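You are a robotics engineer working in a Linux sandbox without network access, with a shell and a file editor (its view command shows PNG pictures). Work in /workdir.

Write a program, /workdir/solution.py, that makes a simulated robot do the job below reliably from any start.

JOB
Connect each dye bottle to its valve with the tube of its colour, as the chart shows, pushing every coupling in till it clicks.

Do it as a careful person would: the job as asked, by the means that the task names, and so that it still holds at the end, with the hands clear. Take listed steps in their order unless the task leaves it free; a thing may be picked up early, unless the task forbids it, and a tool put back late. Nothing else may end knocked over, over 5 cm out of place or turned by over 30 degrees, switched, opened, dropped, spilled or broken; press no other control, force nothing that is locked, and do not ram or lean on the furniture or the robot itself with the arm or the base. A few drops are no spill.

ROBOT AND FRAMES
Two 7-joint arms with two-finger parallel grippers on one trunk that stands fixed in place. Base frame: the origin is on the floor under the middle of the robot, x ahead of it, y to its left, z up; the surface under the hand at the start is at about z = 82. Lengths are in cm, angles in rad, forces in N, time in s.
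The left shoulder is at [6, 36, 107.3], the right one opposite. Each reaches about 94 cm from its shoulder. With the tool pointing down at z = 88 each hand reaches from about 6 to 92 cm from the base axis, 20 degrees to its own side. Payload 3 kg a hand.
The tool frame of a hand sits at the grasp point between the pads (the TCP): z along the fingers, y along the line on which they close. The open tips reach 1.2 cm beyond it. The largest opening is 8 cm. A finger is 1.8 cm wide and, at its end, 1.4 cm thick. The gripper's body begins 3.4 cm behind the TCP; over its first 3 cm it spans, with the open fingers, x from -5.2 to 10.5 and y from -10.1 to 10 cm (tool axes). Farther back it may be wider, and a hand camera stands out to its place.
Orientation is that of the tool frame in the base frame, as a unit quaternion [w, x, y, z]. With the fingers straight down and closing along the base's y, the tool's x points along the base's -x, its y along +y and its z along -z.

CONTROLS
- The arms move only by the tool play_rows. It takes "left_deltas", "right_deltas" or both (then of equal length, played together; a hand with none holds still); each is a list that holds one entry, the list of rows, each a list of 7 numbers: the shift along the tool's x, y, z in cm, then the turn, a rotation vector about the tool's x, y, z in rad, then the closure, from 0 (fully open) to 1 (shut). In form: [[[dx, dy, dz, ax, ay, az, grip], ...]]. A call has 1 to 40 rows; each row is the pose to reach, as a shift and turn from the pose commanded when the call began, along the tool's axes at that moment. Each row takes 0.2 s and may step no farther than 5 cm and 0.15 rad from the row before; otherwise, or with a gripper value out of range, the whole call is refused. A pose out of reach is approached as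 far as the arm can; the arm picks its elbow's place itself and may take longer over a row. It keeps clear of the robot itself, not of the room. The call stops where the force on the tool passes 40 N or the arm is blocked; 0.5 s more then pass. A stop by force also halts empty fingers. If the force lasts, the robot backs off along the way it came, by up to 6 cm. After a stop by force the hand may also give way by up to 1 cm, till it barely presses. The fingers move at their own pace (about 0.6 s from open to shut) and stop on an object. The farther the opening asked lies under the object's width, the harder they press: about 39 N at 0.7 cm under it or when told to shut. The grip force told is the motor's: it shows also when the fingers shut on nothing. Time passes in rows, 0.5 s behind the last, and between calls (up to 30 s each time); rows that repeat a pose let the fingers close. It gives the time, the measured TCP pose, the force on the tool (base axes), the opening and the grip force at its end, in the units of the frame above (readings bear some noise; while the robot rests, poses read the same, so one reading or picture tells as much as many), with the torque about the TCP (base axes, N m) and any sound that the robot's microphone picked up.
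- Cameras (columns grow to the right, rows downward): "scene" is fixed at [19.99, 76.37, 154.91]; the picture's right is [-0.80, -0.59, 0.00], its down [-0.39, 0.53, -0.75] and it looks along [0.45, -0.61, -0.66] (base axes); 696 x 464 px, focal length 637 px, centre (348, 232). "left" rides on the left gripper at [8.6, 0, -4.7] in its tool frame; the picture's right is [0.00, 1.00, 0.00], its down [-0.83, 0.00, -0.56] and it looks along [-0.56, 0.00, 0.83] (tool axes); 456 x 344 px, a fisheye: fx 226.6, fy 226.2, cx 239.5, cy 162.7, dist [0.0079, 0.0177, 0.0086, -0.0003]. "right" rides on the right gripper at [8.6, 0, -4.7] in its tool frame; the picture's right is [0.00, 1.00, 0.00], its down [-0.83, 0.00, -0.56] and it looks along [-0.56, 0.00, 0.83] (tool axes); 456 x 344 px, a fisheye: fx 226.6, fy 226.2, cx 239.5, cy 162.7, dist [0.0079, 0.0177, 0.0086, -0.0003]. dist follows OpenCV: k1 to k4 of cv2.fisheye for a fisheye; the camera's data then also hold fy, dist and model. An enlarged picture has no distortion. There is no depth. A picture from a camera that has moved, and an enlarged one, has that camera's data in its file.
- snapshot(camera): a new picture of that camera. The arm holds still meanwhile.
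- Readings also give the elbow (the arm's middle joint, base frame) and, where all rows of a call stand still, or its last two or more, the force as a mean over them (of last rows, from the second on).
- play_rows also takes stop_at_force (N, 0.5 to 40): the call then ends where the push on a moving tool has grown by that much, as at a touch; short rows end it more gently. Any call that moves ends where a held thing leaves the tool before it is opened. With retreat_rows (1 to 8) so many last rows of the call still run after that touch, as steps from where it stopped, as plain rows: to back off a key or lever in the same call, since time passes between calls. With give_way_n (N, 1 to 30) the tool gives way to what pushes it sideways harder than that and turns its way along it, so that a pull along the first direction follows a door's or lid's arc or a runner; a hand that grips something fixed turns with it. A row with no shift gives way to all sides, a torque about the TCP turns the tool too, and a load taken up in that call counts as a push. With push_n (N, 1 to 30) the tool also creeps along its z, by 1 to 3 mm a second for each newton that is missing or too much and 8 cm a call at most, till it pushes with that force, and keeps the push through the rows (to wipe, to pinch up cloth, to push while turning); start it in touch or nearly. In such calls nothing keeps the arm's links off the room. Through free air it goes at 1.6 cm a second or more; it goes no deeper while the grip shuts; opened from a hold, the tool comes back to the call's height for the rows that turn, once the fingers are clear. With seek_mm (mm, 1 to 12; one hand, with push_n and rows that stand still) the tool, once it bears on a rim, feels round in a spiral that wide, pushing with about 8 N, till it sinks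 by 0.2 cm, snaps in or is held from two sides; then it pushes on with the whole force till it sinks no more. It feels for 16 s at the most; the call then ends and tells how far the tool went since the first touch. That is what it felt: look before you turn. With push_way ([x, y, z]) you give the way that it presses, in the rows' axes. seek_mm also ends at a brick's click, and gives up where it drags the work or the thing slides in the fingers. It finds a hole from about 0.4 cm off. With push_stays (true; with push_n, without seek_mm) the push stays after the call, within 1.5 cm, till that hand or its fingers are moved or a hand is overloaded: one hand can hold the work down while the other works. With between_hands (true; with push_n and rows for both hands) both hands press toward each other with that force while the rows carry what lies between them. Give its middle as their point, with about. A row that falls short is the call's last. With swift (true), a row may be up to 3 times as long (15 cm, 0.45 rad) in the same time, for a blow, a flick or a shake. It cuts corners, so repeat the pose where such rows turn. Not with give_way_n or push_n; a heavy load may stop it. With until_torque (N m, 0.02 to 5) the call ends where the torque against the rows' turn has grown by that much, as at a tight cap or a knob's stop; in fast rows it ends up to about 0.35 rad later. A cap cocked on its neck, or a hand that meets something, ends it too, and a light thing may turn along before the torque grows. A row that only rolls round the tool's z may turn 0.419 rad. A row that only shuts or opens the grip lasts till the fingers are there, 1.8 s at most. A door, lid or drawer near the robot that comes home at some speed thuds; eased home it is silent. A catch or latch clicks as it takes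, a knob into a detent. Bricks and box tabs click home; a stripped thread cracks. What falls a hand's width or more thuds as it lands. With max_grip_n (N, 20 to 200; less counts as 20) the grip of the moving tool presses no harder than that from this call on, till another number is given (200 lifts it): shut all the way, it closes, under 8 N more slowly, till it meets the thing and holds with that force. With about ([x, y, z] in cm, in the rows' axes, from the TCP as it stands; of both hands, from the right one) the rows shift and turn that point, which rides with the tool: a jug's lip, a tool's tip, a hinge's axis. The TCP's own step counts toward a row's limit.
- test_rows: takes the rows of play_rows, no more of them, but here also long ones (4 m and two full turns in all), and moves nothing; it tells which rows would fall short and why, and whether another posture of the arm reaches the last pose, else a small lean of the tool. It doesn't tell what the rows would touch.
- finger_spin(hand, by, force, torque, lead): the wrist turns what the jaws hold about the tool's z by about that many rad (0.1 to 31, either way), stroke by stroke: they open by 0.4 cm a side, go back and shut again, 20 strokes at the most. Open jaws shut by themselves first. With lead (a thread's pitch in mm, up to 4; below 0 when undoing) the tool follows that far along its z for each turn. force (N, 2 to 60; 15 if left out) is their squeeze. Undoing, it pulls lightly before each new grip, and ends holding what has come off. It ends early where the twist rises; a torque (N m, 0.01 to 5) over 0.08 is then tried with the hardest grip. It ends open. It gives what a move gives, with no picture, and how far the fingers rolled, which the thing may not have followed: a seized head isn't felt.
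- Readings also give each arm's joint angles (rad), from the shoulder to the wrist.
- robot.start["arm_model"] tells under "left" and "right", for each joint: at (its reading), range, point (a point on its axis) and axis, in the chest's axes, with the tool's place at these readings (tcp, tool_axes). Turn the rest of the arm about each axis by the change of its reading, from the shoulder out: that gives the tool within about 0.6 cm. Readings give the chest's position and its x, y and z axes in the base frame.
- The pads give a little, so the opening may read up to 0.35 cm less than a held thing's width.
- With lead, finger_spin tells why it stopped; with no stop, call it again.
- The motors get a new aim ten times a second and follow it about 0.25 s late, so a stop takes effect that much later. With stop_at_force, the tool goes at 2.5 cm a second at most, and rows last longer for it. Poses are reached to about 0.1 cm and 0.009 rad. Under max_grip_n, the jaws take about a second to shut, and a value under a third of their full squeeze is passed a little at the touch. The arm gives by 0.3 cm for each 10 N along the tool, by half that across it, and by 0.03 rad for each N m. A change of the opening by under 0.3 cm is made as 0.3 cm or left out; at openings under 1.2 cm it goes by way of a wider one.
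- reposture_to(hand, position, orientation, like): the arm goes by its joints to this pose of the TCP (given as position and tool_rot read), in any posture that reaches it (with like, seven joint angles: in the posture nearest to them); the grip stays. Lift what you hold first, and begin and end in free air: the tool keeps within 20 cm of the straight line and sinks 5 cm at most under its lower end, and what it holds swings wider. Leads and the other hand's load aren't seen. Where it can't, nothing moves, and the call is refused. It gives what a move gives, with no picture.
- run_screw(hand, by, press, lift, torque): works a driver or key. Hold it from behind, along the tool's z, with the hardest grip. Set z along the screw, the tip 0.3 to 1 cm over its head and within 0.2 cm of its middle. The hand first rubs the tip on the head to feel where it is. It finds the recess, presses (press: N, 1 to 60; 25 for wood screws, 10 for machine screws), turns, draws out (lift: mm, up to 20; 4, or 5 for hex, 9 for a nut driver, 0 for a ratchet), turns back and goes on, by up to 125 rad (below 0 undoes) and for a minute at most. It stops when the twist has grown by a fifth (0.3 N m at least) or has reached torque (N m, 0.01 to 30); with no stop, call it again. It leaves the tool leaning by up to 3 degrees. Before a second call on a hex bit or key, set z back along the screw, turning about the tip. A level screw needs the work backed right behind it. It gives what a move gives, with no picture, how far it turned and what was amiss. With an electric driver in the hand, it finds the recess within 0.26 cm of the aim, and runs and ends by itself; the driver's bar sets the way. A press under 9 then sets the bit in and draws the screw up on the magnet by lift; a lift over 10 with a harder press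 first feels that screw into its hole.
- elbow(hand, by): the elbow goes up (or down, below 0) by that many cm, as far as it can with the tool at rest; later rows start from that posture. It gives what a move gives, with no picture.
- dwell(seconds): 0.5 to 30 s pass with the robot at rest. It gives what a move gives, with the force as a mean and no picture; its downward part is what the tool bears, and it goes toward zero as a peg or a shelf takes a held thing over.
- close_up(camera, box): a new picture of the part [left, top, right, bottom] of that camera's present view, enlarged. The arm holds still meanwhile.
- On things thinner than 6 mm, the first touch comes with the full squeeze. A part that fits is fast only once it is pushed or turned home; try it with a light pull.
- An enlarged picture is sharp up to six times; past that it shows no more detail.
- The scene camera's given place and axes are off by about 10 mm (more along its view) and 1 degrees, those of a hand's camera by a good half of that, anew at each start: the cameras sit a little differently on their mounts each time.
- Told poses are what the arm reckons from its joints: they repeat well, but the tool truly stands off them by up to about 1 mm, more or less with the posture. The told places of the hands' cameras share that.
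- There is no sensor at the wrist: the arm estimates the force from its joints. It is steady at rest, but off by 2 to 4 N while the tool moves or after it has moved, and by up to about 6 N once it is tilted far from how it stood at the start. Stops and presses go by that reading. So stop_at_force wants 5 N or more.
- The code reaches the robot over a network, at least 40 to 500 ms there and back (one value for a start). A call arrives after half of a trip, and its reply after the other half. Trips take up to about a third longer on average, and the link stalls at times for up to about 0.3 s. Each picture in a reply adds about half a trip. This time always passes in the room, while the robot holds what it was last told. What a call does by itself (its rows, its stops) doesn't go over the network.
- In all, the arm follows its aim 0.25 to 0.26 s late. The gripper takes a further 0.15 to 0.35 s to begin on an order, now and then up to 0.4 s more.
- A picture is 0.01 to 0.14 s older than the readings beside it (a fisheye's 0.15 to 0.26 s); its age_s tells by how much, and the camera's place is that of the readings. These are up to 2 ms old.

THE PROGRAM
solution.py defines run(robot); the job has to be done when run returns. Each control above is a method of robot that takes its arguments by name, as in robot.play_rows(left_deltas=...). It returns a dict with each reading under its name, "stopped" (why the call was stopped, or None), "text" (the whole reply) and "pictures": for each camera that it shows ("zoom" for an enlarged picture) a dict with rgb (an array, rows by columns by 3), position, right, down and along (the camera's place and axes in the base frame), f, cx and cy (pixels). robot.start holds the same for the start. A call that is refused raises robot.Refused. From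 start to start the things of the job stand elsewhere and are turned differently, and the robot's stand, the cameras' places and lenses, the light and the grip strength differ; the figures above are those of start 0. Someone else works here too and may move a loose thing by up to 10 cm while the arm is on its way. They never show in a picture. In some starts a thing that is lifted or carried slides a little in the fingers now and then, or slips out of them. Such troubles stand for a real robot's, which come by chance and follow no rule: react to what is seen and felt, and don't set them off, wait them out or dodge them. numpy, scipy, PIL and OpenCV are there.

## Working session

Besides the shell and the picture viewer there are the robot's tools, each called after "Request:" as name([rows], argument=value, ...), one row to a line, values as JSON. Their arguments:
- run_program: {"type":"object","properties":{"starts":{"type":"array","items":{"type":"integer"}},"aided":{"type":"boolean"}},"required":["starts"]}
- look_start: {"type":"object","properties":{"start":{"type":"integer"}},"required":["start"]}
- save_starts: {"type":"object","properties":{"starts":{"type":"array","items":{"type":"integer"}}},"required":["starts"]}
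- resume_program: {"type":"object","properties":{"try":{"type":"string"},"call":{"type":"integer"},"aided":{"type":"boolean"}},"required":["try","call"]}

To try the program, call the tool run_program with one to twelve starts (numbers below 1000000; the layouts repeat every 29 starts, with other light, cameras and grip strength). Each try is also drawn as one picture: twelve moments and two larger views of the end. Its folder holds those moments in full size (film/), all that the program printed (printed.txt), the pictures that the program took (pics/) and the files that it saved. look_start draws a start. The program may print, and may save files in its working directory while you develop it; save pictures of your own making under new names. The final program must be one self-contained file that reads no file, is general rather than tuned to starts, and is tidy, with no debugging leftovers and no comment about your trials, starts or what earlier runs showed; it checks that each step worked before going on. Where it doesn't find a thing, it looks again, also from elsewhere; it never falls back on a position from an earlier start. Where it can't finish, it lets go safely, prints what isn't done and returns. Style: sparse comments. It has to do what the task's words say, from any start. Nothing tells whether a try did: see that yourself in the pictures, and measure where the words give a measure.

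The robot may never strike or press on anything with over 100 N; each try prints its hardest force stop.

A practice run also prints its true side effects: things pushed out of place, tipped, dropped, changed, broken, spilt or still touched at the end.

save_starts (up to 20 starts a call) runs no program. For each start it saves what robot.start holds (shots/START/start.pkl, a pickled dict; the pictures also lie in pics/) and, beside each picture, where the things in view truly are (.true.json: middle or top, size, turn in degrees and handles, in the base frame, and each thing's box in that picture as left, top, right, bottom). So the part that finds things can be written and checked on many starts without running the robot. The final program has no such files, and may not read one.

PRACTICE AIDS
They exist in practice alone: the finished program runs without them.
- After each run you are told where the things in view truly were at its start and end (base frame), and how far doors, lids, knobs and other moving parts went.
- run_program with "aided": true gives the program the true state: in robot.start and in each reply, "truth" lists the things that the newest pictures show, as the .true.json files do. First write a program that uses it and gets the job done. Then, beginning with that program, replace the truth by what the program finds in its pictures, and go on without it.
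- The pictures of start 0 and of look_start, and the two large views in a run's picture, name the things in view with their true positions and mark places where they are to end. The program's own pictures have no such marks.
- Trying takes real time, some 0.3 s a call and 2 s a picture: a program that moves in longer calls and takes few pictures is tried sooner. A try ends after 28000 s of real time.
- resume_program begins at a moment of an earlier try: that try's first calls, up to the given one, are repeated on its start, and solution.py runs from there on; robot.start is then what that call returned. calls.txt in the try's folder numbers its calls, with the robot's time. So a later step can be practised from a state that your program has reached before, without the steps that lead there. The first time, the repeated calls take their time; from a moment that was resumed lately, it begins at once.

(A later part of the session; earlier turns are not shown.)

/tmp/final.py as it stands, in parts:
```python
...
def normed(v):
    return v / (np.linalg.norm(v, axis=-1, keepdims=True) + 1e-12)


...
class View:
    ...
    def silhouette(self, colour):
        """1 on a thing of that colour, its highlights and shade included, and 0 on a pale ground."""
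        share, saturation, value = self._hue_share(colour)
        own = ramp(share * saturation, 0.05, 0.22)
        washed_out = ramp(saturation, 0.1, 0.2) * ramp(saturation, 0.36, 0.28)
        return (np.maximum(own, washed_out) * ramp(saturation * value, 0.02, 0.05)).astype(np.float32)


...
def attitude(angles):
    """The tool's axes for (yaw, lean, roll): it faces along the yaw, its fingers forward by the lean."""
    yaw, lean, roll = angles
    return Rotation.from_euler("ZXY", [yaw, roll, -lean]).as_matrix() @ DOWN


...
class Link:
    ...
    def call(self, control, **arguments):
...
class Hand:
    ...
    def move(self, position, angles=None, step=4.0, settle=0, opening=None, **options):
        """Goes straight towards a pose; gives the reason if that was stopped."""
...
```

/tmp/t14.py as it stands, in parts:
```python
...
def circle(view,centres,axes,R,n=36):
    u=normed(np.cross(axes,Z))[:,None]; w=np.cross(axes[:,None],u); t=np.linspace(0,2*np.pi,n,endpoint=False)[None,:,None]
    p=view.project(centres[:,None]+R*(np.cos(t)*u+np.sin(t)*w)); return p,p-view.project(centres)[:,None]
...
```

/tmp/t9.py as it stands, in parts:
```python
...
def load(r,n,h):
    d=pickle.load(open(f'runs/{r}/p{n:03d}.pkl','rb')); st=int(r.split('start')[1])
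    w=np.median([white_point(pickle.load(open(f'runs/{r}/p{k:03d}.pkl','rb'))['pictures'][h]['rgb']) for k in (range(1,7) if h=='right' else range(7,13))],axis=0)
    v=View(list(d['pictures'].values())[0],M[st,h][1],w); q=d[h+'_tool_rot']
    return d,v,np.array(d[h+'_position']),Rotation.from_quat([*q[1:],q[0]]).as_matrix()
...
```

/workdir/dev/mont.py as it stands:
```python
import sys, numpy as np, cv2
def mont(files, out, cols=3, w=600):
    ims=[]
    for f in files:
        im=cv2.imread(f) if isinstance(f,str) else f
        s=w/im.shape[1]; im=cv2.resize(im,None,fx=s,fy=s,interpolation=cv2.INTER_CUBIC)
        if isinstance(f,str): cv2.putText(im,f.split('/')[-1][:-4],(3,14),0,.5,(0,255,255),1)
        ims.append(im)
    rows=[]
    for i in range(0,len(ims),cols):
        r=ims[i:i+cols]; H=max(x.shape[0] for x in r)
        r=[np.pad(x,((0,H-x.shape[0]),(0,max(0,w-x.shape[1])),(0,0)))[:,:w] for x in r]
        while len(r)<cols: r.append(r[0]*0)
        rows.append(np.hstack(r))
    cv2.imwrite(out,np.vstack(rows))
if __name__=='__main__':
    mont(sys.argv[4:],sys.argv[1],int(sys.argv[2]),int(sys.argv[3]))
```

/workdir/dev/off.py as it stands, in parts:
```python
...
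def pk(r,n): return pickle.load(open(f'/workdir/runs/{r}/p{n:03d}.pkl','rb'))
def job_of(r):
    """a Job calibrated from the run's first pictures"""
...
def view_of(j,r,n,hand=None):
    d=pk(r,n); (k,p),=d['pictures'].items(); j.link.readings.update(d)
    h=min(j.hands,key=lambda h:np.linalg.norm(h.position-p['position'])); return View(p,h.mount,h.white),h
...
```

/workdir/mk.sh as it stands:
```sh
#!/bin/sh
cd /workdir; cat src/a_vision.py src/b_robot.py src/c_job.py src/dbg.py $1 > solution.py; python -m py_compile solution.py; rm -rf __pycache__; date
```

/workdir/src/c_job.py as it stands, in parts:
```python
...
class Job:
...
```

View /workdir/pics/m.png

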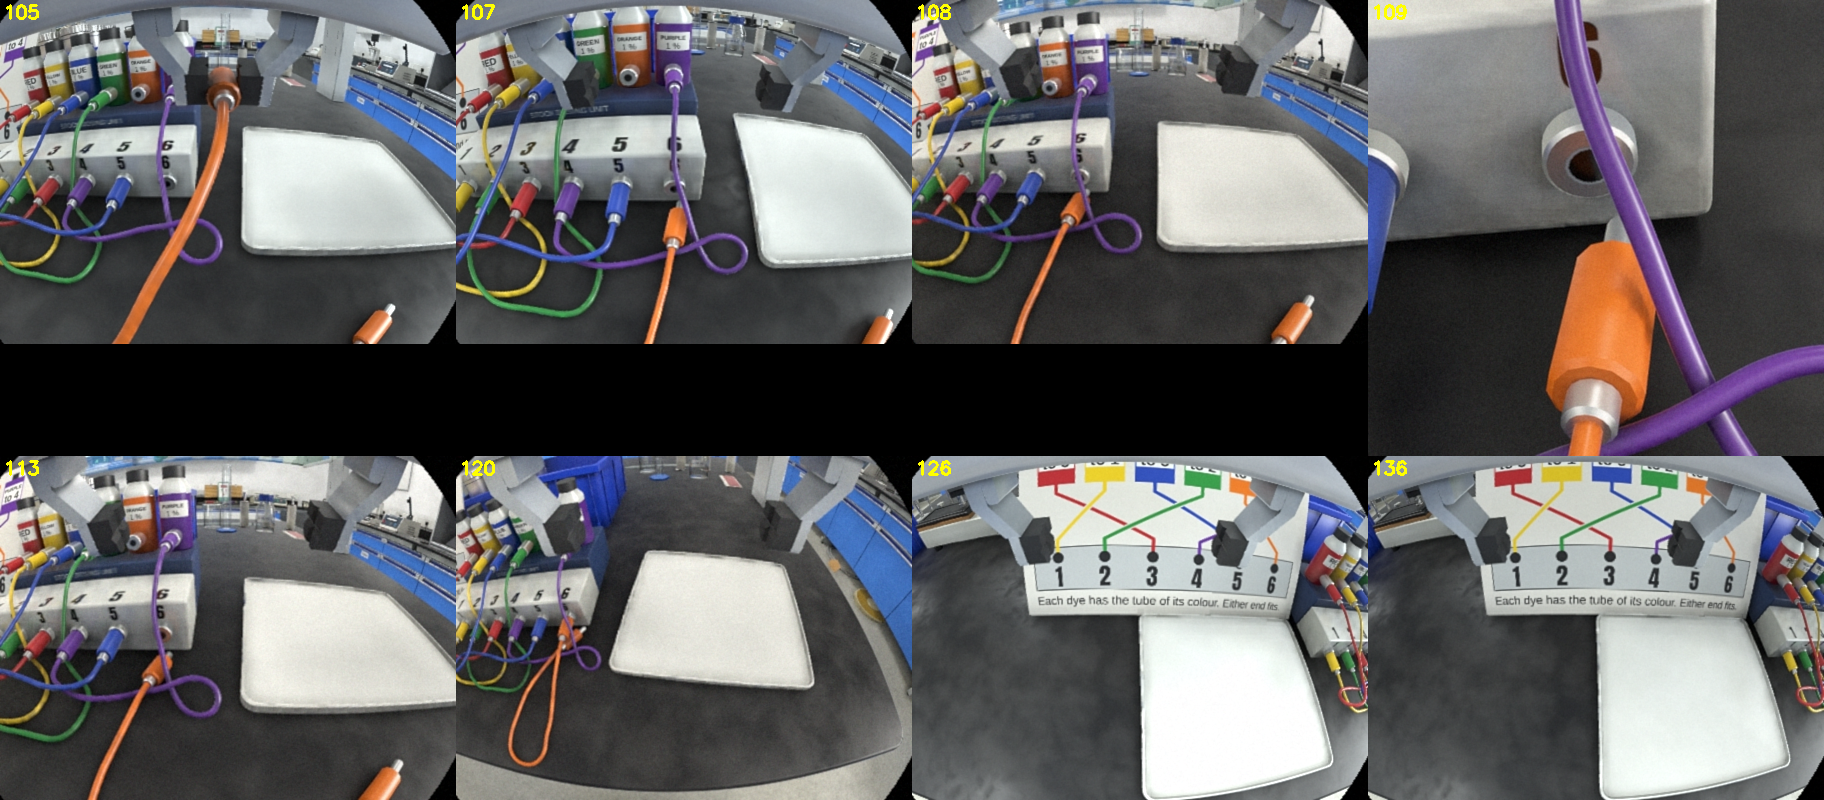

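```bash
cd /workdir && cat > /tmp/s3.py <<'EOF'
import glob,re,ast,numpy as np,collections
first=collections.defaultdict(list); G=[]; N=collections.Counter(); extra=collections.defaultdict(list)
for r in sorted(glob.glob('/workdir/runs/02[67]_*')+glob.glob('/workdir/runs/030_*')):
    L=open(r+'/log.txt').read().split('\n'); s=None; clean=True; st=r.split('start')[1]; ng=0; ho=False
    for i,l in enumerate(L):
        m=re.search(r'ADVANCE \w+ (\d+) (\w+)',l)
        if m: s=int(m.group(1)); ho=(m.group(2)=='left')!=(s%6<3)
        if 'PLUGGED' in l:
            N[s,ho]+=1
            if clean and ng>1: extra[s,ho].append(st)
            clean=True; ng=0
        m=re.search(r'TROUBLE (.*?)( \w\w\w\(| \[\[|:)',l)
        if m and clean: first[s,re.sub('red|yellow|green|blue|orange|purple|left|right|\[.*','',m.group(1))].append(st); clean=False
        m=re.match(r'#\d+ p(\d+) t\d+ gauge (\w+) (\[.*?\]) (\[.*?\]) ([\d.]+) (\[.*?\]) (\[.*?\]) [\d.]+ TRUE \((\[.*?\]), (\S+), (\S+)\)',l)
        if ' gauge ' in l: ng+=1
        if m:
            ax=eval(m.group(4)); p=-np.degrees(np.arcsin(ax[2])); tp=float(m.group(10)); ty=float(m.group(9))
            if abs((ty+180)%360-180)>90: tp=-tp
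            dev=-np.degrees(np.arcsin(eval(m.group(7))[2]))
            G.append((s,p-tp,dev,float(m.group(5)),st,int(m.group(1)),m.group(2),eval(m.group(6))[0],r[-12:]))
print(sorted(N.items()))
for k,v in sorted(first.items(),key=lambda k:str(k[0])): print(k,v)
print('regauged',dict(extra))
for name,sel in (('valve',lambda s:s<6),('bottle',lambda s:s>=6)):
    g=[x for x in G if sel(x[0])]; e=np.array([x[1] for x in g]); t=np.array([x[2]-x[1] for x in g])
    print(name,len(g),'gauge err',np.percentile(e,[2,16,50,84,98]).round(1),'nominal err',np.percentile(-t,[2,16,50,84,98]).round(1))
    print([(x[4],x[5],x[6][:3],round(x[1]),round(x[2]),x[3],x[7]) for x in g if abs(x[1])>3.2 or abs(x[2]-x[1])>4])
import pickle; pickle.dump(G,open('/tmp/G.pkl','wb'))
EOF
python /tmp/s3.py
```

```text
[((0, False), 35), ((1, True), 36), ((2, False), 4), ((2, True), 30), ((3, False), 32), ((4, False), 2), ((4, True), 30), ((5, False), 16), ((5, True), 16), ((6, False), 28), ((6, True), 6), ((7, False), 35), ((7, True), 1), ((8, False), 7), ((8, True), 25), ((9, False), 36), ((10, False), 29), ((11, False), 32), ((11, True), 1)]
(0, 'the  coupling sits badly in the fingers') ['33']
(0, 'the  hand was stopped') ['81']
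(0, 'the  tube is not in the fingers as it should be') ['66']
(1, 'reposture_to was refused') ['49']
(10, "the  coupling doesn't click home") ['33']
(10, "the fingers don't get down to the  tube") ['49', '64', '101', '107']
(10, 'the  tube is not in the fingers as it should be') ['67', '102']
(11, "the  hand can't be lifted") ['110']
(11, "the  hand can't reach ") ['34', '42', '63', '111']
(11, "the fingers don't get down to the  tube") ['100']
(2, 'the  coupling sits badly in the fingers') ['69', '75']
(2, 'the unit is not where it was') ['103']
(3, "the fingers don't get down to the  tube") ['70']
(3, 'another tube is pinched with the  coupling') ['107']
(3, 'the  coupling has tilted in the fingers') ['80']
(3, 'the  hand was stopped') ['64']
(3, 'the unit is not where it was') ['75']
(4, "the  hand can't be lifted") ['106']
(4, "the fingers don't get down to the  coupling") ['80']
(4, "the fingers don't get down to the  tube") ['66']
(4, 'the  coupling has slipped from the fingers') ['105']
(4, 'the  coupling sits badly in the fingers') ['108']
(4, 'the  hand was stopped') ['61', '110']
(5, 'the  coupling is no longer in its socket') ['63', '107']
(5, 'the  tube is not in the fingers as it should be') ['102']
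(6, "the  hand can't be lifted") ['68']
(7, 'the  coupling sits badly in the fingers') ['103']
(8, "the  coupling doesn't click home") ['104']
(8, "the  coupling doesn't find its socket") ['102']
(8, "the fingers don't get down to the  tube") ['74']
(8, 'the  coupling is not as it seemed') ['105']
(8, 'the  coupling sits badly in the fingers') ['104']
(8, 'the  tube is not in the fingers as it should be') ['73']
(None, 'the sockets are not where the unit seemed to be') ['69']
regauged {(7, False): ['33'], (3, False): ['59'], (4, True): ['59', '77'], (9, False): ['70'], (5, False): ['70']}
valve 185 gauge err [-1.6 -1.  -0.5 -0.1  8. ] nominal err [-2.5 -0.5  0.5  3.2  9.6]
[('63', 88, 'ora', 0, -5, 0.87, 0.61), ('69', 29, 'yel', 29, 0, 0.82, 0.4), ('69', 57, 'red', 9, 3, 0.82, -0.87), ('73', 19, 'yel', -1, -6, 0.82, 0.7), ('75', 22, 'yel', 29, 0, 0.79, 0.38), ('75', 50, 'red', 8, -6, 0.73, -0.91), ('77', 70, 'blu', 0, 5, 0.95, 0.35), ('80', 115, 'ora', -1, -7, 0.77, 0.42), ('104', 109, 'ora', -1, -5, 0.82, 0.63), ('107', 102, 'ora', -1, -9, 0.77, 0.65), ('107', 117, 'ora', -46, -10, 0.56, 0.78), ('107', 134, 'ora', -1, 5, 0.8, 0.37), ('108', 77, 'blu', -10, -12, 0.7, -0.05), ('108', 86, 'blu', -2, -10, 0.86, 0.77), ('108', 102, 'ora', -1, -5, 0.81, 0.47), ('109', 24, 'yel', 32, 1, 0.85, 0.35), ('109', 36, 'gre', -1, -5, 0.84, 0.29), ('111', 83, 'blu', -2, -7, 0.74, 0.41), ('111', 104, 'ora', -1, -6, 0.78, 0.8)]
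bottle 184 gauge err [-1.  -0.5  0.1  0.5 24.9] nominal err [-1.8 -0.3  1.2  3.1 18.3]
[('33', 37, 'yel', 6, 2, 0.79, -0.1), ('33', 39, 'yel', 0, -4, 0.64, 0.12), ('33', 106, 'ora', -1, -14, 0.89, 0.54), ('33', 108, 'ora', -1, -13, 0.83, 0.35), ('33', 110, 'ora', -1, -14, 0.81, 0.3), ('47', 50, 'red', 0, -4, 0.93, 0.59), ('63', 38, 'gre', -1, -7, 0.88, 1.21), ('64', 99, 'ora', 4, 5, 0.98, 0.02), ('66', 83, 'yel', 26, -1, 0.88, 0.52), ('67', 103, 'ora', 4, 5, 0.8, 0.28), ('68', 90, 'ora', -1, -5, 0.89, 0.79), ('69', 34, 'yel', 41, -1, 0.83, 0.53), ('70', 43, 'gre', 0, -6, 0.91, 0.36), ('73', 94, 'ora', 0, -5, 0.79, 0.87), ('75', 27, 'yel', 44, -1, 0.75, 0.69), ('80', 120, 'ora', 0, -5, 0.85, 0.61), ('102', 86, 'blu', 4, 3, 0.8, 0.1), ('102', 88, 'blu', 7, 8, 0.84, 0.18), ('102', 96, 'blu', 4, 3, 0.82, -0.06), ('103', 26, 'yel', 8, 8, 0.53, 0.74), ('103', 34, 'yel', 7, 8, 0.64, 0.4), ('103', 36, 'yel', 4, 8, 0.74, 0.26), ('103', 38, 'yel', 1, 7, 0.93, 0.19), ('104', 86, 'blu', 12, 11, 0.9, 0.24), ('104', 88, 'blu', 18, 13, 0.8, 0.01), ('104', 90, 'blu', 24, 14, 0.77, -0.12), ('104', 98, 'blu', 12, 10, 0.82, 0.39), ('104', 100, 'blu', 15, 10, 0.65, 0.22), ('104', 102, 'blu', 22, 13, 0.69, 0.1), ('104', 126, 'blu', 7, 9, 0.49, 0.56), ('106', 91, 'blu', -1, -5, 0.91, 0.7), ('107', 58, 'red', -1, -5, 0.83, 0.44), ('109', 30, 'yel', 44, 0, 0.73, 0.47), ('109', 46, 'gre', 0, -5, 0.88, 0.49), ('111', 58, 'red', 0, -6, 0.81, 0.46)]/tmp/s3.py:13: SyntaxWarning: invalid escape sequence '\['
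  if m and clean: first[s,re.sub('red|yellow|green|blue|orange|purple|left|right|\[.*','',m.group(1))].append(st); clean=False
```

```bash
cd /workdir && cat > /tmp/t46.py <<'EOF'
exec(open('/workdir/dev/off.py').read())
ims=[]
for r,n in (('030_start102',86),('030_start102',88),('030_start104',86),('030_start104',90),('030_start103',26),('030_start103',34),('030_start108',77),('026_start64',99),('027_start67',103),('030_start107',117)):
    j=job_of(r); v,h=view_of(j,r,n)
    l=[l for l in open(f'/workdir/runs/{r}/log.txt') if f' p{n} ' in l and ' gauge ' in l][0]
    m=re.match(r'#\d+ p(\d+) t\d+ gauge (\w+) (\[.*?\]) (\[.*?\])',l)
    im=np.ascontiguousarray(pk(r,n)['pictures']['zoom']['rgb'][:,:,::-1]); sil=v.silhouette(m.group(2))
    c,a=np.array([eval(m.group(3))]),normed(np.array([eval(m.group(4))]))
    im2=np.ascontiguousarray((np.dstack([sil]*3)*200).astype(np.uint8))
    for shape in (outlines,ferrule_outlines):
        for q in shape(v,c,a)[0][0]:
            for i in (im,im2): cv2.circle(i,tuple(np.round(q).astype(int).tolist()),2,(0,0,255),-1)
    ims.append((np.ascontiguousarray(im[::-1,::-1]),np.ascontiguousarray(im2[::-1,::-1])))
o=[]
for k in (0,5): o+=[i[0] for i in ims[k:k+5]]+[i[1] for i in ims[k:k+5]]
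mont(o,'/workdir/pics/m.png',5,300)
EOF
python /tmp/t46.py
```

```text
(no output)
```

View /workdir/pics/m.png

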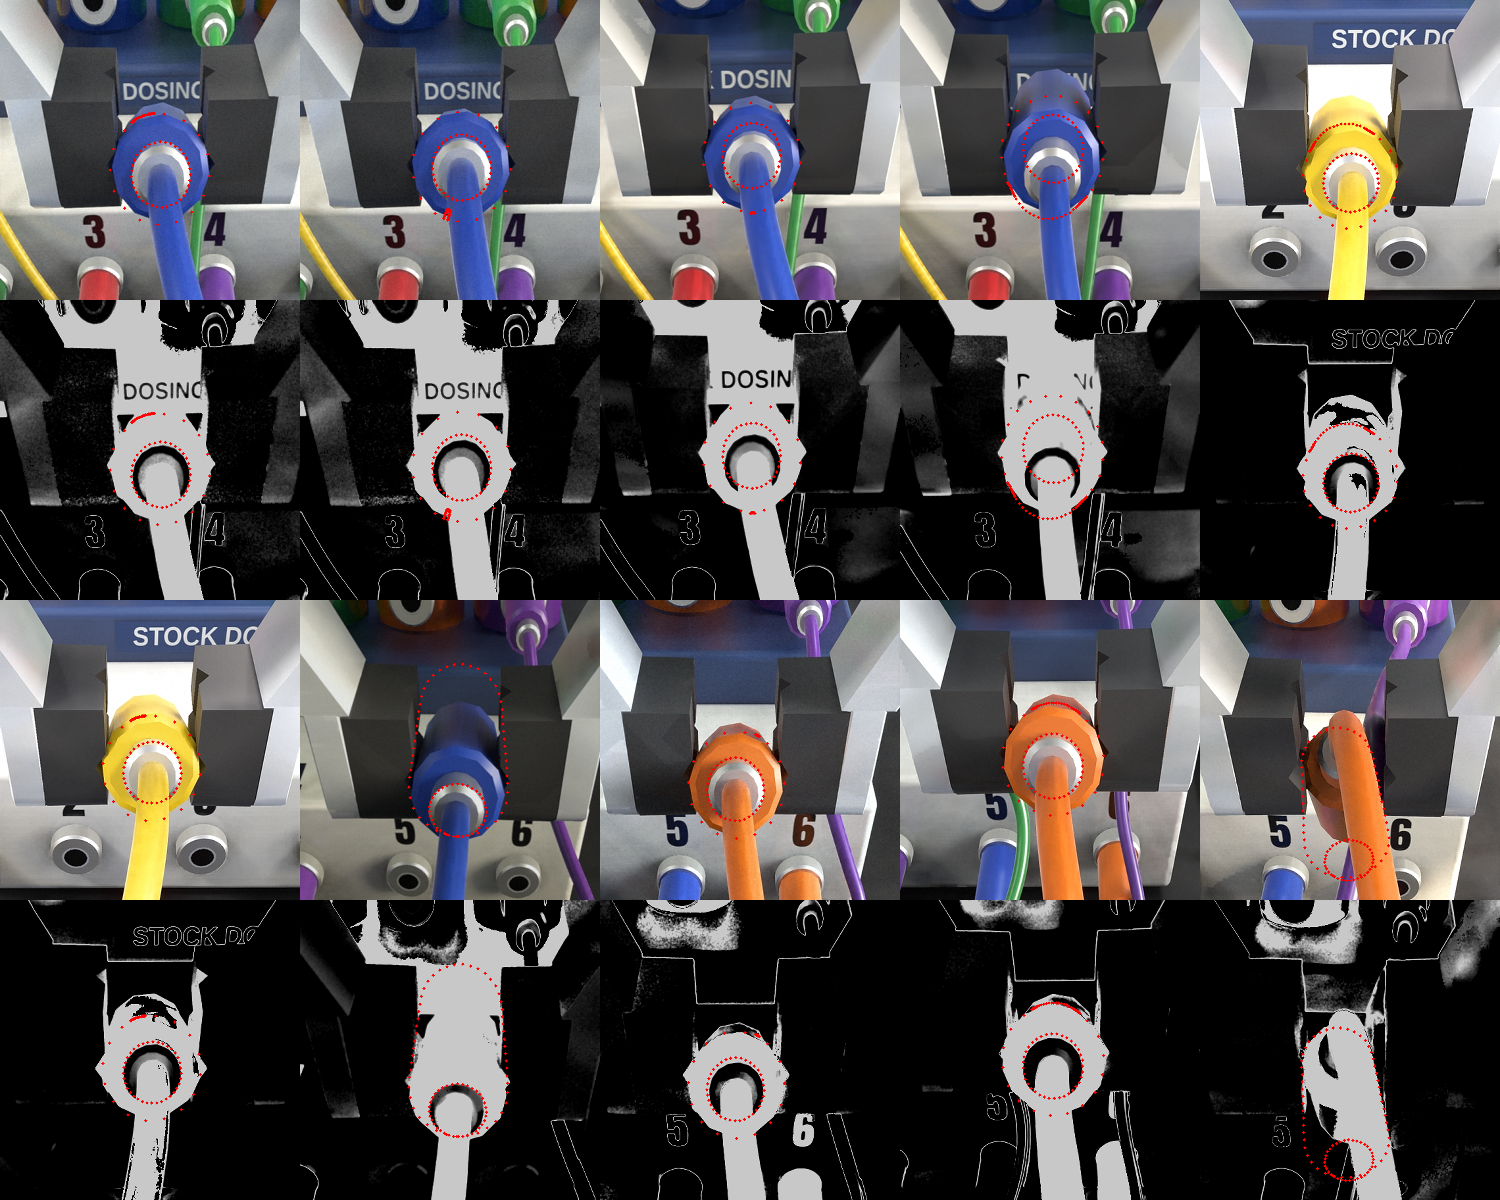

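```bash
cd /workdir && cat > src/x9.py <<'EOF'
def run(robot):
    start = dict(robot.start); start.update(robot.dwell(seconds=0.5))
    start["pictures"] = {n: robot.snapshot(camera=n)["pictures"][n] for n in ("left", "right")}
    class R:
        def __getattr__(self, k): return start if k == "start" else getattr(robot, k)
    job = Job(R()); h = job.right; h.closure = 1 - 2.5 / 8; h.yaw = -1
    p, a, ax = h.position, h.angles, h.axes
    def test(shift, turn):
        row = [*(np.array(shift, float) @ ax), *Rotation.from_matrix(ax.T @ attitude(a + turn)).as_rotvec(), h.closure]
        print(shift, turn, robot.test_rows(right_deltas=[[[*map(float, row)]]])["text"][:330].replace("\n", " | "))
    for shift, turn in (((0, 0, .5), (0, 0, 0)), ((0, 0, 5), (0, 0, 0)), ((0, 0, 2), (.15, 0, 0)), ((0, 0, 5), (.3, 0, 0)), ((1, 0, 2), (0, 0, 0)), ((0, 0, 2), (0, -.15, 0)), ((0, 0, 2), (0, .15, 0))):
        test(shift, np.array(turn))
    print(h.link.call("play_rows", right_deltas=[[[*map(float, 0.5 * Z @ ax), 0, 0, 0, h.closure]]])["text"][:700])
    for shift, turn in (((0, 0, 2), (.15, 0, 0)), ((0, 0, 3), (0, 0, 0)), ((0, 0, 3), (0.2, 0, 0)), ((0, 0, 3), (0, 0, 0))):
        q = h.position; h.move(q + shift, h.angles + turn, step=0.5); print(shift, turn, h.position - q, h.angles, h.link.readings["right_joint angles"])
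EOF
./mk.sh src/x9.py; python - <<'EOF'
import pickle
m=pickle.load(open('/workdir/shots/14/start.pkl','rb'))['arm_model']['right']
print(m)
EOF
```

```text
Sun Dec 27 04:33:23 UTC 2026
{'at': [0.04311, -0.21694, -0.01204, 2.10504, -0.00349, 1.25384, 0.03211], 'range': [[-2.86234, 2.86234], [-1.72788, 1.72788], [-2.86234, 2.86234], [0.10472, 3.03687], [-2.86234, 2.86234], [-0.57596, 3.12414], [-3.64774, 2.07694]], 'point': [[6.0, -36.0, 0.0], [6.0, -36.0, 0.0], [-0.8, -36.29, 30.86], [7.26, -36.05, 32.64], [46.29, -34.81, 28.5], [46.29, -34.81, 28.5], [55.09, -34.54, 17.79]], 'axis': [[0.0, 0.0, 1.0], [-0.0431, 0.9991, 0.0], [-0.2151, -0.0093, 0.9765], [-0.0313, 0.9995, 0.0026], [0.9496, 0.0305, -0.3119], [-0.0324, 0.9995, -0.0008], [-0.0002, -0.0008, -1.0]], 'slides': [False, False, False, False, False, False, False], 'tcp': [55.08, -34.54, 7.79], 'tool_axes': [[-1.0, -0.0003, 0.0002], [-0.0003, 1.0, -0.0008], [-0.0002, -0.0008, -1.0]]}
```

Request:
resume_program(try="030_start101", call=602)

```text
start 101: the program ran to its end; ended at 1188 s after 15 calls; force stops 0; side effects: none; picture: runs/031_start101/film.png
truly, at the start (base frame, cm): red tube middle [54.4, -43.4, 82.8]; red coupling middle [65.0, -42.2, 83.2], turned -95.0 degrees; red coupling middle [64.7, -46.2, 83.2], turned -95.0 degrees; yellow tube middle [46.9, 7.4, 82.8]; yellow coupling middle [57.4, 9.3, 83.2], turned -91.0 degrees; yellow coupling middle [57.3, 5.3, 83.2], turned -91.0 degrees; blue tube middle [47.2, 23.5, 82.8]; blue coupling middle [57.7, 25.3, 83.2], turned -91.0 degrees; blue coupling middle [57.6, 21.3, 83.2], turned -91.0 degrees; green tube middle [53.8, -51.4, 82.8]; green coupling middle [64.4, -50.2, 83.2], turned -95.0 degrees; green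 coupling middle [64.1, -54.2, 83.2], turned -95.0 degrees; orange tube middle [47.1, 15.4, 82.8]; orange coupling middle [57.6, 17.3, 83.2], turned -91.0 degrees; orange coupling middle [57.5, 13.3, 83.2], turned -91.0 degrees; purple tube middle [55.1, -35.5, 82.8]
truly, at the end (base frame, cm): red tube middle [49.7, -3.6, 87.2]; red coupling middle [53.3, -11.0, 84.6], turned -90.0 degrees; red coupling middle [61.5, -2.6, 90.8], turned -90.0 degrees; yellow tube middle [51.3, -7.3, 85.9]; yellow coupling middle [53.2, -2.6, 84.6], turned -90.0 degrees; yellow coupling middle [61.5, -6.8, 90.8], turned -90.0 degrees; blue tube middle [49.6, -11.8, 87.2]; blue coupling middle [53.3, -19.4, 84.6], turned -90.0 degrees; blue coupling middle [61.6, -11.0, 90.8], turned -90.0 degrees; green tube middle [49.9, -13.5, 84.6]; green coupling middle [53.2, -6.8, 84.6], turned -90.0 degrees; green coupling middle [61.6, -15.2, 90.8], turned -90.0 degrees; orange tube middle [40.0, -26.0, 82.8]; orange coupling middle [53.3, -23.6, 84.6], turned -89.0 degrees; orange coupling middle [42.1, -38.5, 82.7], turned -147.0 degrees; purple tube middle [52.0, -22.5, 84.9]
(0, 0, 0.5) [0 0 0] right hand would fall short: row 1 (row 1: the arm would meet the robot's body; short by 0.5 cm and 0.0 rad; another posture of the arm reaches the last pose)
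(0, 0, 5) [0 0 0] right hand would fall short: row 1 (row 1: the arm would meet the robot's body; short by 5.0 cm and 0.0 rad; another posture of the arm reaches the last pose)
(0, 0, 2) [0.15 0.   0.  ] right hand would fall short: row 1 (row 1: the arm would meet the robot's body; short by 2.0 cm and 0.157 rad; another posture of the arm reaches the last pose)
(0, 0, 5) [0.3 0.  0. ] right hand would fall short: row 1 (row 1: the arm would meet the robot's body; short by 5.0 cm and 0.314 rad; another posture of the arm reaches the last pose)
(1, 0, 2) [0 0 0] right hand would fall short: row 1 (row 1: the arm would meet the robot's body; short by 2.2 cm and 0.0 rad; another posture of the arm reaches the last pose)
(0, 0, 2) [ 0.   -0.15  0.  ] right hand would fall short: row 1 (row 1: the arm would meet the robot's body; short by 2.0 cm and 0.157 rad; another posture of the arm reaches the last pose)
(0, 0, 2) [0.   0.15 0.  ] right hand would fall short: row 1 (row 1: the arm would meet the robot's body; short by 2.0 cm and 0.157 rad; another posture of the arm reaches the last pose)
time: 1184.0
left_position: [43.87, 36.97, 111.3]
left_tool_rot: [0.101, 0.001, 0.995, 0.003]
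left_contact_force: [-0.2, -1.4, -0.3]
left_torque: [-0.01, -0.01, 0.08]
left_gripper_width: 8.0
left_grip_force: 0.1
left_joint angles: [-0.014, -0.682, -0.01, 2.649, -0.007, 0.972, -0.021]
left_elbow: [-7.5, 35.91, 136.99]
right_position: [41.53, -37.42, 84.39]
right_tool_rot: [0.159, 0.465, 0.866, -0.09]
right_contact_force: [-0.9, 3.1, -0.1]
right_torque: [0.04, -0.17, 0.06]
right_gripper_width: 2.5
right_grip_force: 0.0
right_joint angles: [-1.166, -0.054, 1.072, 2.847, -1.206, 0.258, 2.065]
right_elbow: [13.5, -35.19, 139.09]
right hand out of reach, approached as far as the arm can: row 1 (ro
(0, 0, 2) (0.15, 0, 0) [0. 0. 0.] [-0.99  0.37 -0.01] [-1.166, -0.054, 1.072, 2.847, -1.206, 0.258, 2.065]
(0, 0, 3) (0, 0, 0) [0. 0. 0.] [-0.99  0.37 -0.01] [-1.166, -0.054, 1.072, 2.847, -1.206, 0.258, 2.065]
(0, 0, 3) (0.2, 0, 0) [0. 0. 0.] [-0.99  0.37 -0.01] [-1.166, -0.054, 1.072, 2.847, -1.206, 0.258, 2.065]
(0, 0, 3) (0, 0, 0) [0. 0. 0.] [-0.99  0.37 -0.01] [-1.166, -0.054, 1.072, 2.847, -1.206, 0.258, 2.065]
```

```bash
cd /workdir && ls && wc -l src/*.py && cat src/b_robot.py
```

```text
MUJOCO_LOG.TXT
dev
final.sh
mk.sh
pics
runs
shots
solution.py
src
src_019
src_020
src_021
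src_023
src_026
src_027
start0
  538 src/a_vision.py
  207 src/b_robot.py
  695 src/c_job.py
   56 src/dbg.py
   21 src/x1.py
   20 src/x2.py
    1 src/x3.py
    1 src/x4.py
   36 src/x5.py
   47 src/x6.py
   10 src/x7.py
   19 src/x8.py
   15 src/x9.py
 1666 total


DOWN = np.diag([-1.0, 1.0, -1.0])
LEAN = 0.35
SETBACK = 0.3
GIVE = 0.014
ELBOW_UP = [0, -0.6, 0, 2.6, 0, 1.0, 0]
ELBOW_OUT = [1.5, -1.1, -1.3, 2.6, -1.0, 1.2, 0.5]


class Trouble(Exception):
    """A step went wrong in a way that looking again may mend."""


def attitude(angles):
    """The tool's axes for (yaw, lean, roll): it faces along the yaw, its fingers forward by the lean."""
    yaw, lean, roll = angles
    return Rotation.from_euler("ZXY", [yaw, roll, -lean]).as_matrix() @ DOWN


def angles_of(axes, near_yaw):
    yaw, roll, lean = Rotation.from_matrix(axes @ DOWN).as_euler("ZXY") * [1, 1, -1]
    return np.array([near_yaw + wrapped(yaw - near_yaw), lean, roll])


def upright(angles):
    """Straight up, but for the roll."""
    return attitude(angles * np.array([1, 0, 1])) @ -Z


def spiral(width, height):
    """A path that winds out and back in to where it began, last passing above it."""
    share = np.minimum(np.arange(1, 19) / 16, 1)[:, None]
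    return np.minimum(1, 1.6 * np.sin(np.pi * share)) * np.hstack(
        [width * np.sin(4 * np.pi * share), -height * np.cos(4 * np.pi * share)])


def through(*corners):
    """A path by way of these corners, three rows to each."""
    return np.vstack([np.linspace(a, b, 4)[1:] for a, b in zip([(0, 0), *corners], corners)])


def hand_points(opening):
    """Points on the gripper that could meet something first, in the tool's frame."""
    body = itertools.product((-2.2, 0, 2.2), np.linspace(-10.2, 10.2, 15), (-3.4, -7, -10.3))
    block = itertools.product((-5.3,), (-2.5, 0, 2.5), (-4.5, -8.3))
    camera = itertools.product((7.4, 11.1), (-2.1, 0, 2.1), (-5.0, -8.5))
    fingers = [(x, side * (opening / 2 + thick), z) for x in (-0.9, 0.9) for side in (-1, 1)
               for thick, z in ((0, 1.2), (1.4, 1.2), (1.5, -0.8), (2.4, -2.4))]
    return np.array([*body, *block, *camera, *fingers])


def tip_depth(lean):
    """How far the fingers' lowest corner lies under the TCP."""
    return 1.2 * np.cos(lean) + 0.9 * abs(np.sin(lean))


def grip_position(middle, radius, angles):
    """Where the TCP stands to hold a round thing with the fingers as low as its underside."""
    yaw, lean, _ = angles
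    rise = tip_depth(lean) - radius
    return middle + about_z(yaw) @ Rotation.from_rotvec(angles[2] * X).apply([-SETBACK - rise * np.tan(lean), 0, rise])


class Link:
    """The robot, its latest readings and the sounds heard so far."""

    def __init__(self, robot):
        self.robot, self.readings, self.sounds = robot, dict(robot.start), []

    def call(self, control, **arguments):
        try:
            reply = getattr(self.robot, control)(**arguments)
        except self.robot.Refused as refusal:
            raise Trouble(f"{control} was refused: {refusal}")
        self.readings.update(reply)
        self.sounds += re.findall("snap|pop", str(reply.get("heard")))
        return reply


class Hand:
    def __init__(self, link, name):
        self.link, self.name, self.side = link, name, 1 if name == "left" else -1
        self.closure, self.yaw, self.held = 0.0, 0.0, None
        self.mount, self.white, self.bench = np.zeros(6), None, BENCH
        self.shoulder = np.array([6, 36 * self.side, 107.3])
        self.first = View(link.readings["pictures"][name]), self.position, self.axes

    @property
    def position(self):
        return np.array(self.link.readings[self.name + "_position"], float)

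    @property
    def axes(self):
        w, x, y, z = self.link.readings[self.name + "_tool_rot"]
        return Rotation.from_quat([x, y, z, w]).as_matrix()

    @property
    def angles(self):
        return angles_of(self.axes, self.yaw)

    @property
    def opening(self):
        return float(self.link.readings[self.name + "_gripper_width"])

    @property
    def force(self):
        return np.array(self.link.readings[self.name + "_contact_force"], float)

    def reaches(self, position, angles):
        """Whether arm and wrist have room to spare at that pose."""
        along = attitude(angles)[:, 2]
        wrist = position - 20.7 * along - self.shoulder
        stretch = np.hypot(wrist @ along, np.linalg.norm(np.cross(wrist, along)) - 8.8)
        twist = self.side * (angles[0] - np.arctan2(wrist[1], wrist[0]))
        return 20 < stretch < 70.5 and -3.3 < twist < 1.75

    def play(self, rows, **options):
        rows = [[*map(float, row), self.closure] for row in rows]
        return self.link.call("play_rows", **{self.name + "_deltas": [rows]}, **options)["stopped"]

    def move(self, position, angles=None, step=4.0, settle=0, opening=None, **options):
        """Goes straight towards a pose; gives the reason if that was stopped."""
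        angles = self.angles if angles is None else np.array(angles, float)
        if opening is not None:
            self.closure = float(np.clip(1 - opening / 8, 0, 1))
        for _ in range(5):
            start, start_angles, axes = self.position, self.angles, self.axes
            count = int(max(np.linalg.norm(position - start) / step, np.abs(angles - start_angles).sum() / 0.14)) + 1
            shares = np.arange(1, min(count, 40 - settle) + 1) / count
            shares = shares[shares * np.abs(angles - start_angles).sum() < 2.6]
            rows = [[*(share * (position - start) @ axes), *Rotation.from_matrix(
                axes.T @ attitude(start_angles + share * (angles - start_angles))).as_rotvec()] for share in shares]
            stopped = self.play(rows + rows[-1:] * settle, **options)
            self.yaw = start_angles[0] + shares[-1] * (angles[0] - start_angles[0])
            if stopped or len(shares) == count:
                return stopped
        return "too far"

    def go(self, position, angles=None, within=0.6, **options):
        """As move, for free air: not getting there is trouble."""
        for _ in range(2):
            stopped = self.move(position, angles, **options)
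            if stopped:
                raise Trouble(f"the {self.name} hand was stopped: {stopped}")
            if np.linalg.norm(self.position - position) < within:
                return
        raise Trouble(f"the {self.name} hand can't reach {np.round(position, 1)}")

    def take_posture(self, like):
        """Swings the elbow, with the tool staying where it is."""
        pose = [self.link.readings[self.name + key] for key in ("_position", "_tool_rot", "_joint angles")]
        if np.abs(np.subtract(pose[2], like)[[0, 2]]).max() > 0.3:
            self.link.call("reposture_to", hand=self.name, position=pose[0], orientation=pose[1], like=like)
            note("posture", self.name, pose[2], self.link.readings[self.name + "_joint angles"], self.position - pose[0])

    def rise(self, level):
        """Goes up to that height over the bench, ready to stop should a tube catch."""
        if self.bench + level > self.position[2] + 1.5:
            self.move(self.position + 1.5 * upright(self.angles), step=0.5)
            if stopped := self.move(np.array([*self.position[:2], self.bench + level]), step=2, stop_at_force=8):
                raise Trouble(f"the {self.name} hand can't be lifted: {stopped}")

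    def grip(self, opening, lift=0.0):
        self.closure = float(np.clip(1 - opening / 8, 0, 1))
        self.play([[*(lift * Z @ self.axes), 0, 0, 0]] * 4)

    def press(self, way, force, path, **options):
        """Pushes along `way` with that force while the hand follows a path of (left, up) shifts."""
        rows = [[*(shift @ self.axes), 0, 0, 0] for shift in np.asarray(path) @ [np.cross(Z, way), Z]]
        return self.play(rows, push_n=force, push_way=[*map(float, way @ self.axes)], **options)

    def ease_off(self, way):
        self.move(self.position + GIVE * min(0, self.force @ way) * way, step=0.15)

    def held_pose(self):
        """Where the held coupling should be: its middle, and a frame whose x is its axis."""
        level = (0, self.held.level, 0)
        frame = self.axes @ attitude(level).T
        return self.position - frame @ grip_position((0.05 + self.held.low) * Z, RADIUS, level), frame

    def snag(self):
        """The side (1 for left, -1 for right) of the open finger on whose pad a tube hangs, or 0."""
        view = self.look()
        _, saturation, value, _ = view.colours
        for side in (1, -1):
            pad = np.array([[(x, side * y, z) for y in np.linspace(4.15, 4.65, 6)] for x, z in (
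                (0.3, -0.7), (0.6, -0.7), (0.9, -0.7), (0.9, -0.4), (0.9, -0.1), (0.9, 0.2))])
            if np.percentile(view.sample(self.position + pad @ self.axes.T, saturation * value), 85) > 0.13:
                return side
        return 0

    def look(self):
        picture = self.link.call("snapshot", camera=self.name)["pictures"][self.name]
        return View(picture, self.mount, self.white)

    def look_at(self, point, half_width):
        """An enlarged picture that shows that many cm to each side of a point."""
        view, position, axes = self.first
        view.set_mount(self.mount)
        as_at_first = position + axes @ ((point - self.position) @ self.axes)
        half = np.clip(half_width * view.f[0] / np.linalg.norm(as_at_first - view.place), 40, 150)
        size = np.array(view.image.shape[1::-1])
        middle = np.clip(view.project(as_at_first), half, size - half)
        box = [int(round(edge)) for edge in (*(middle - half), *(middle + half))]
        return View(self.link.call("close_up", camera=self.name, box=box)["pictures"]["zoom"],
                    self.mount, self.white)
```

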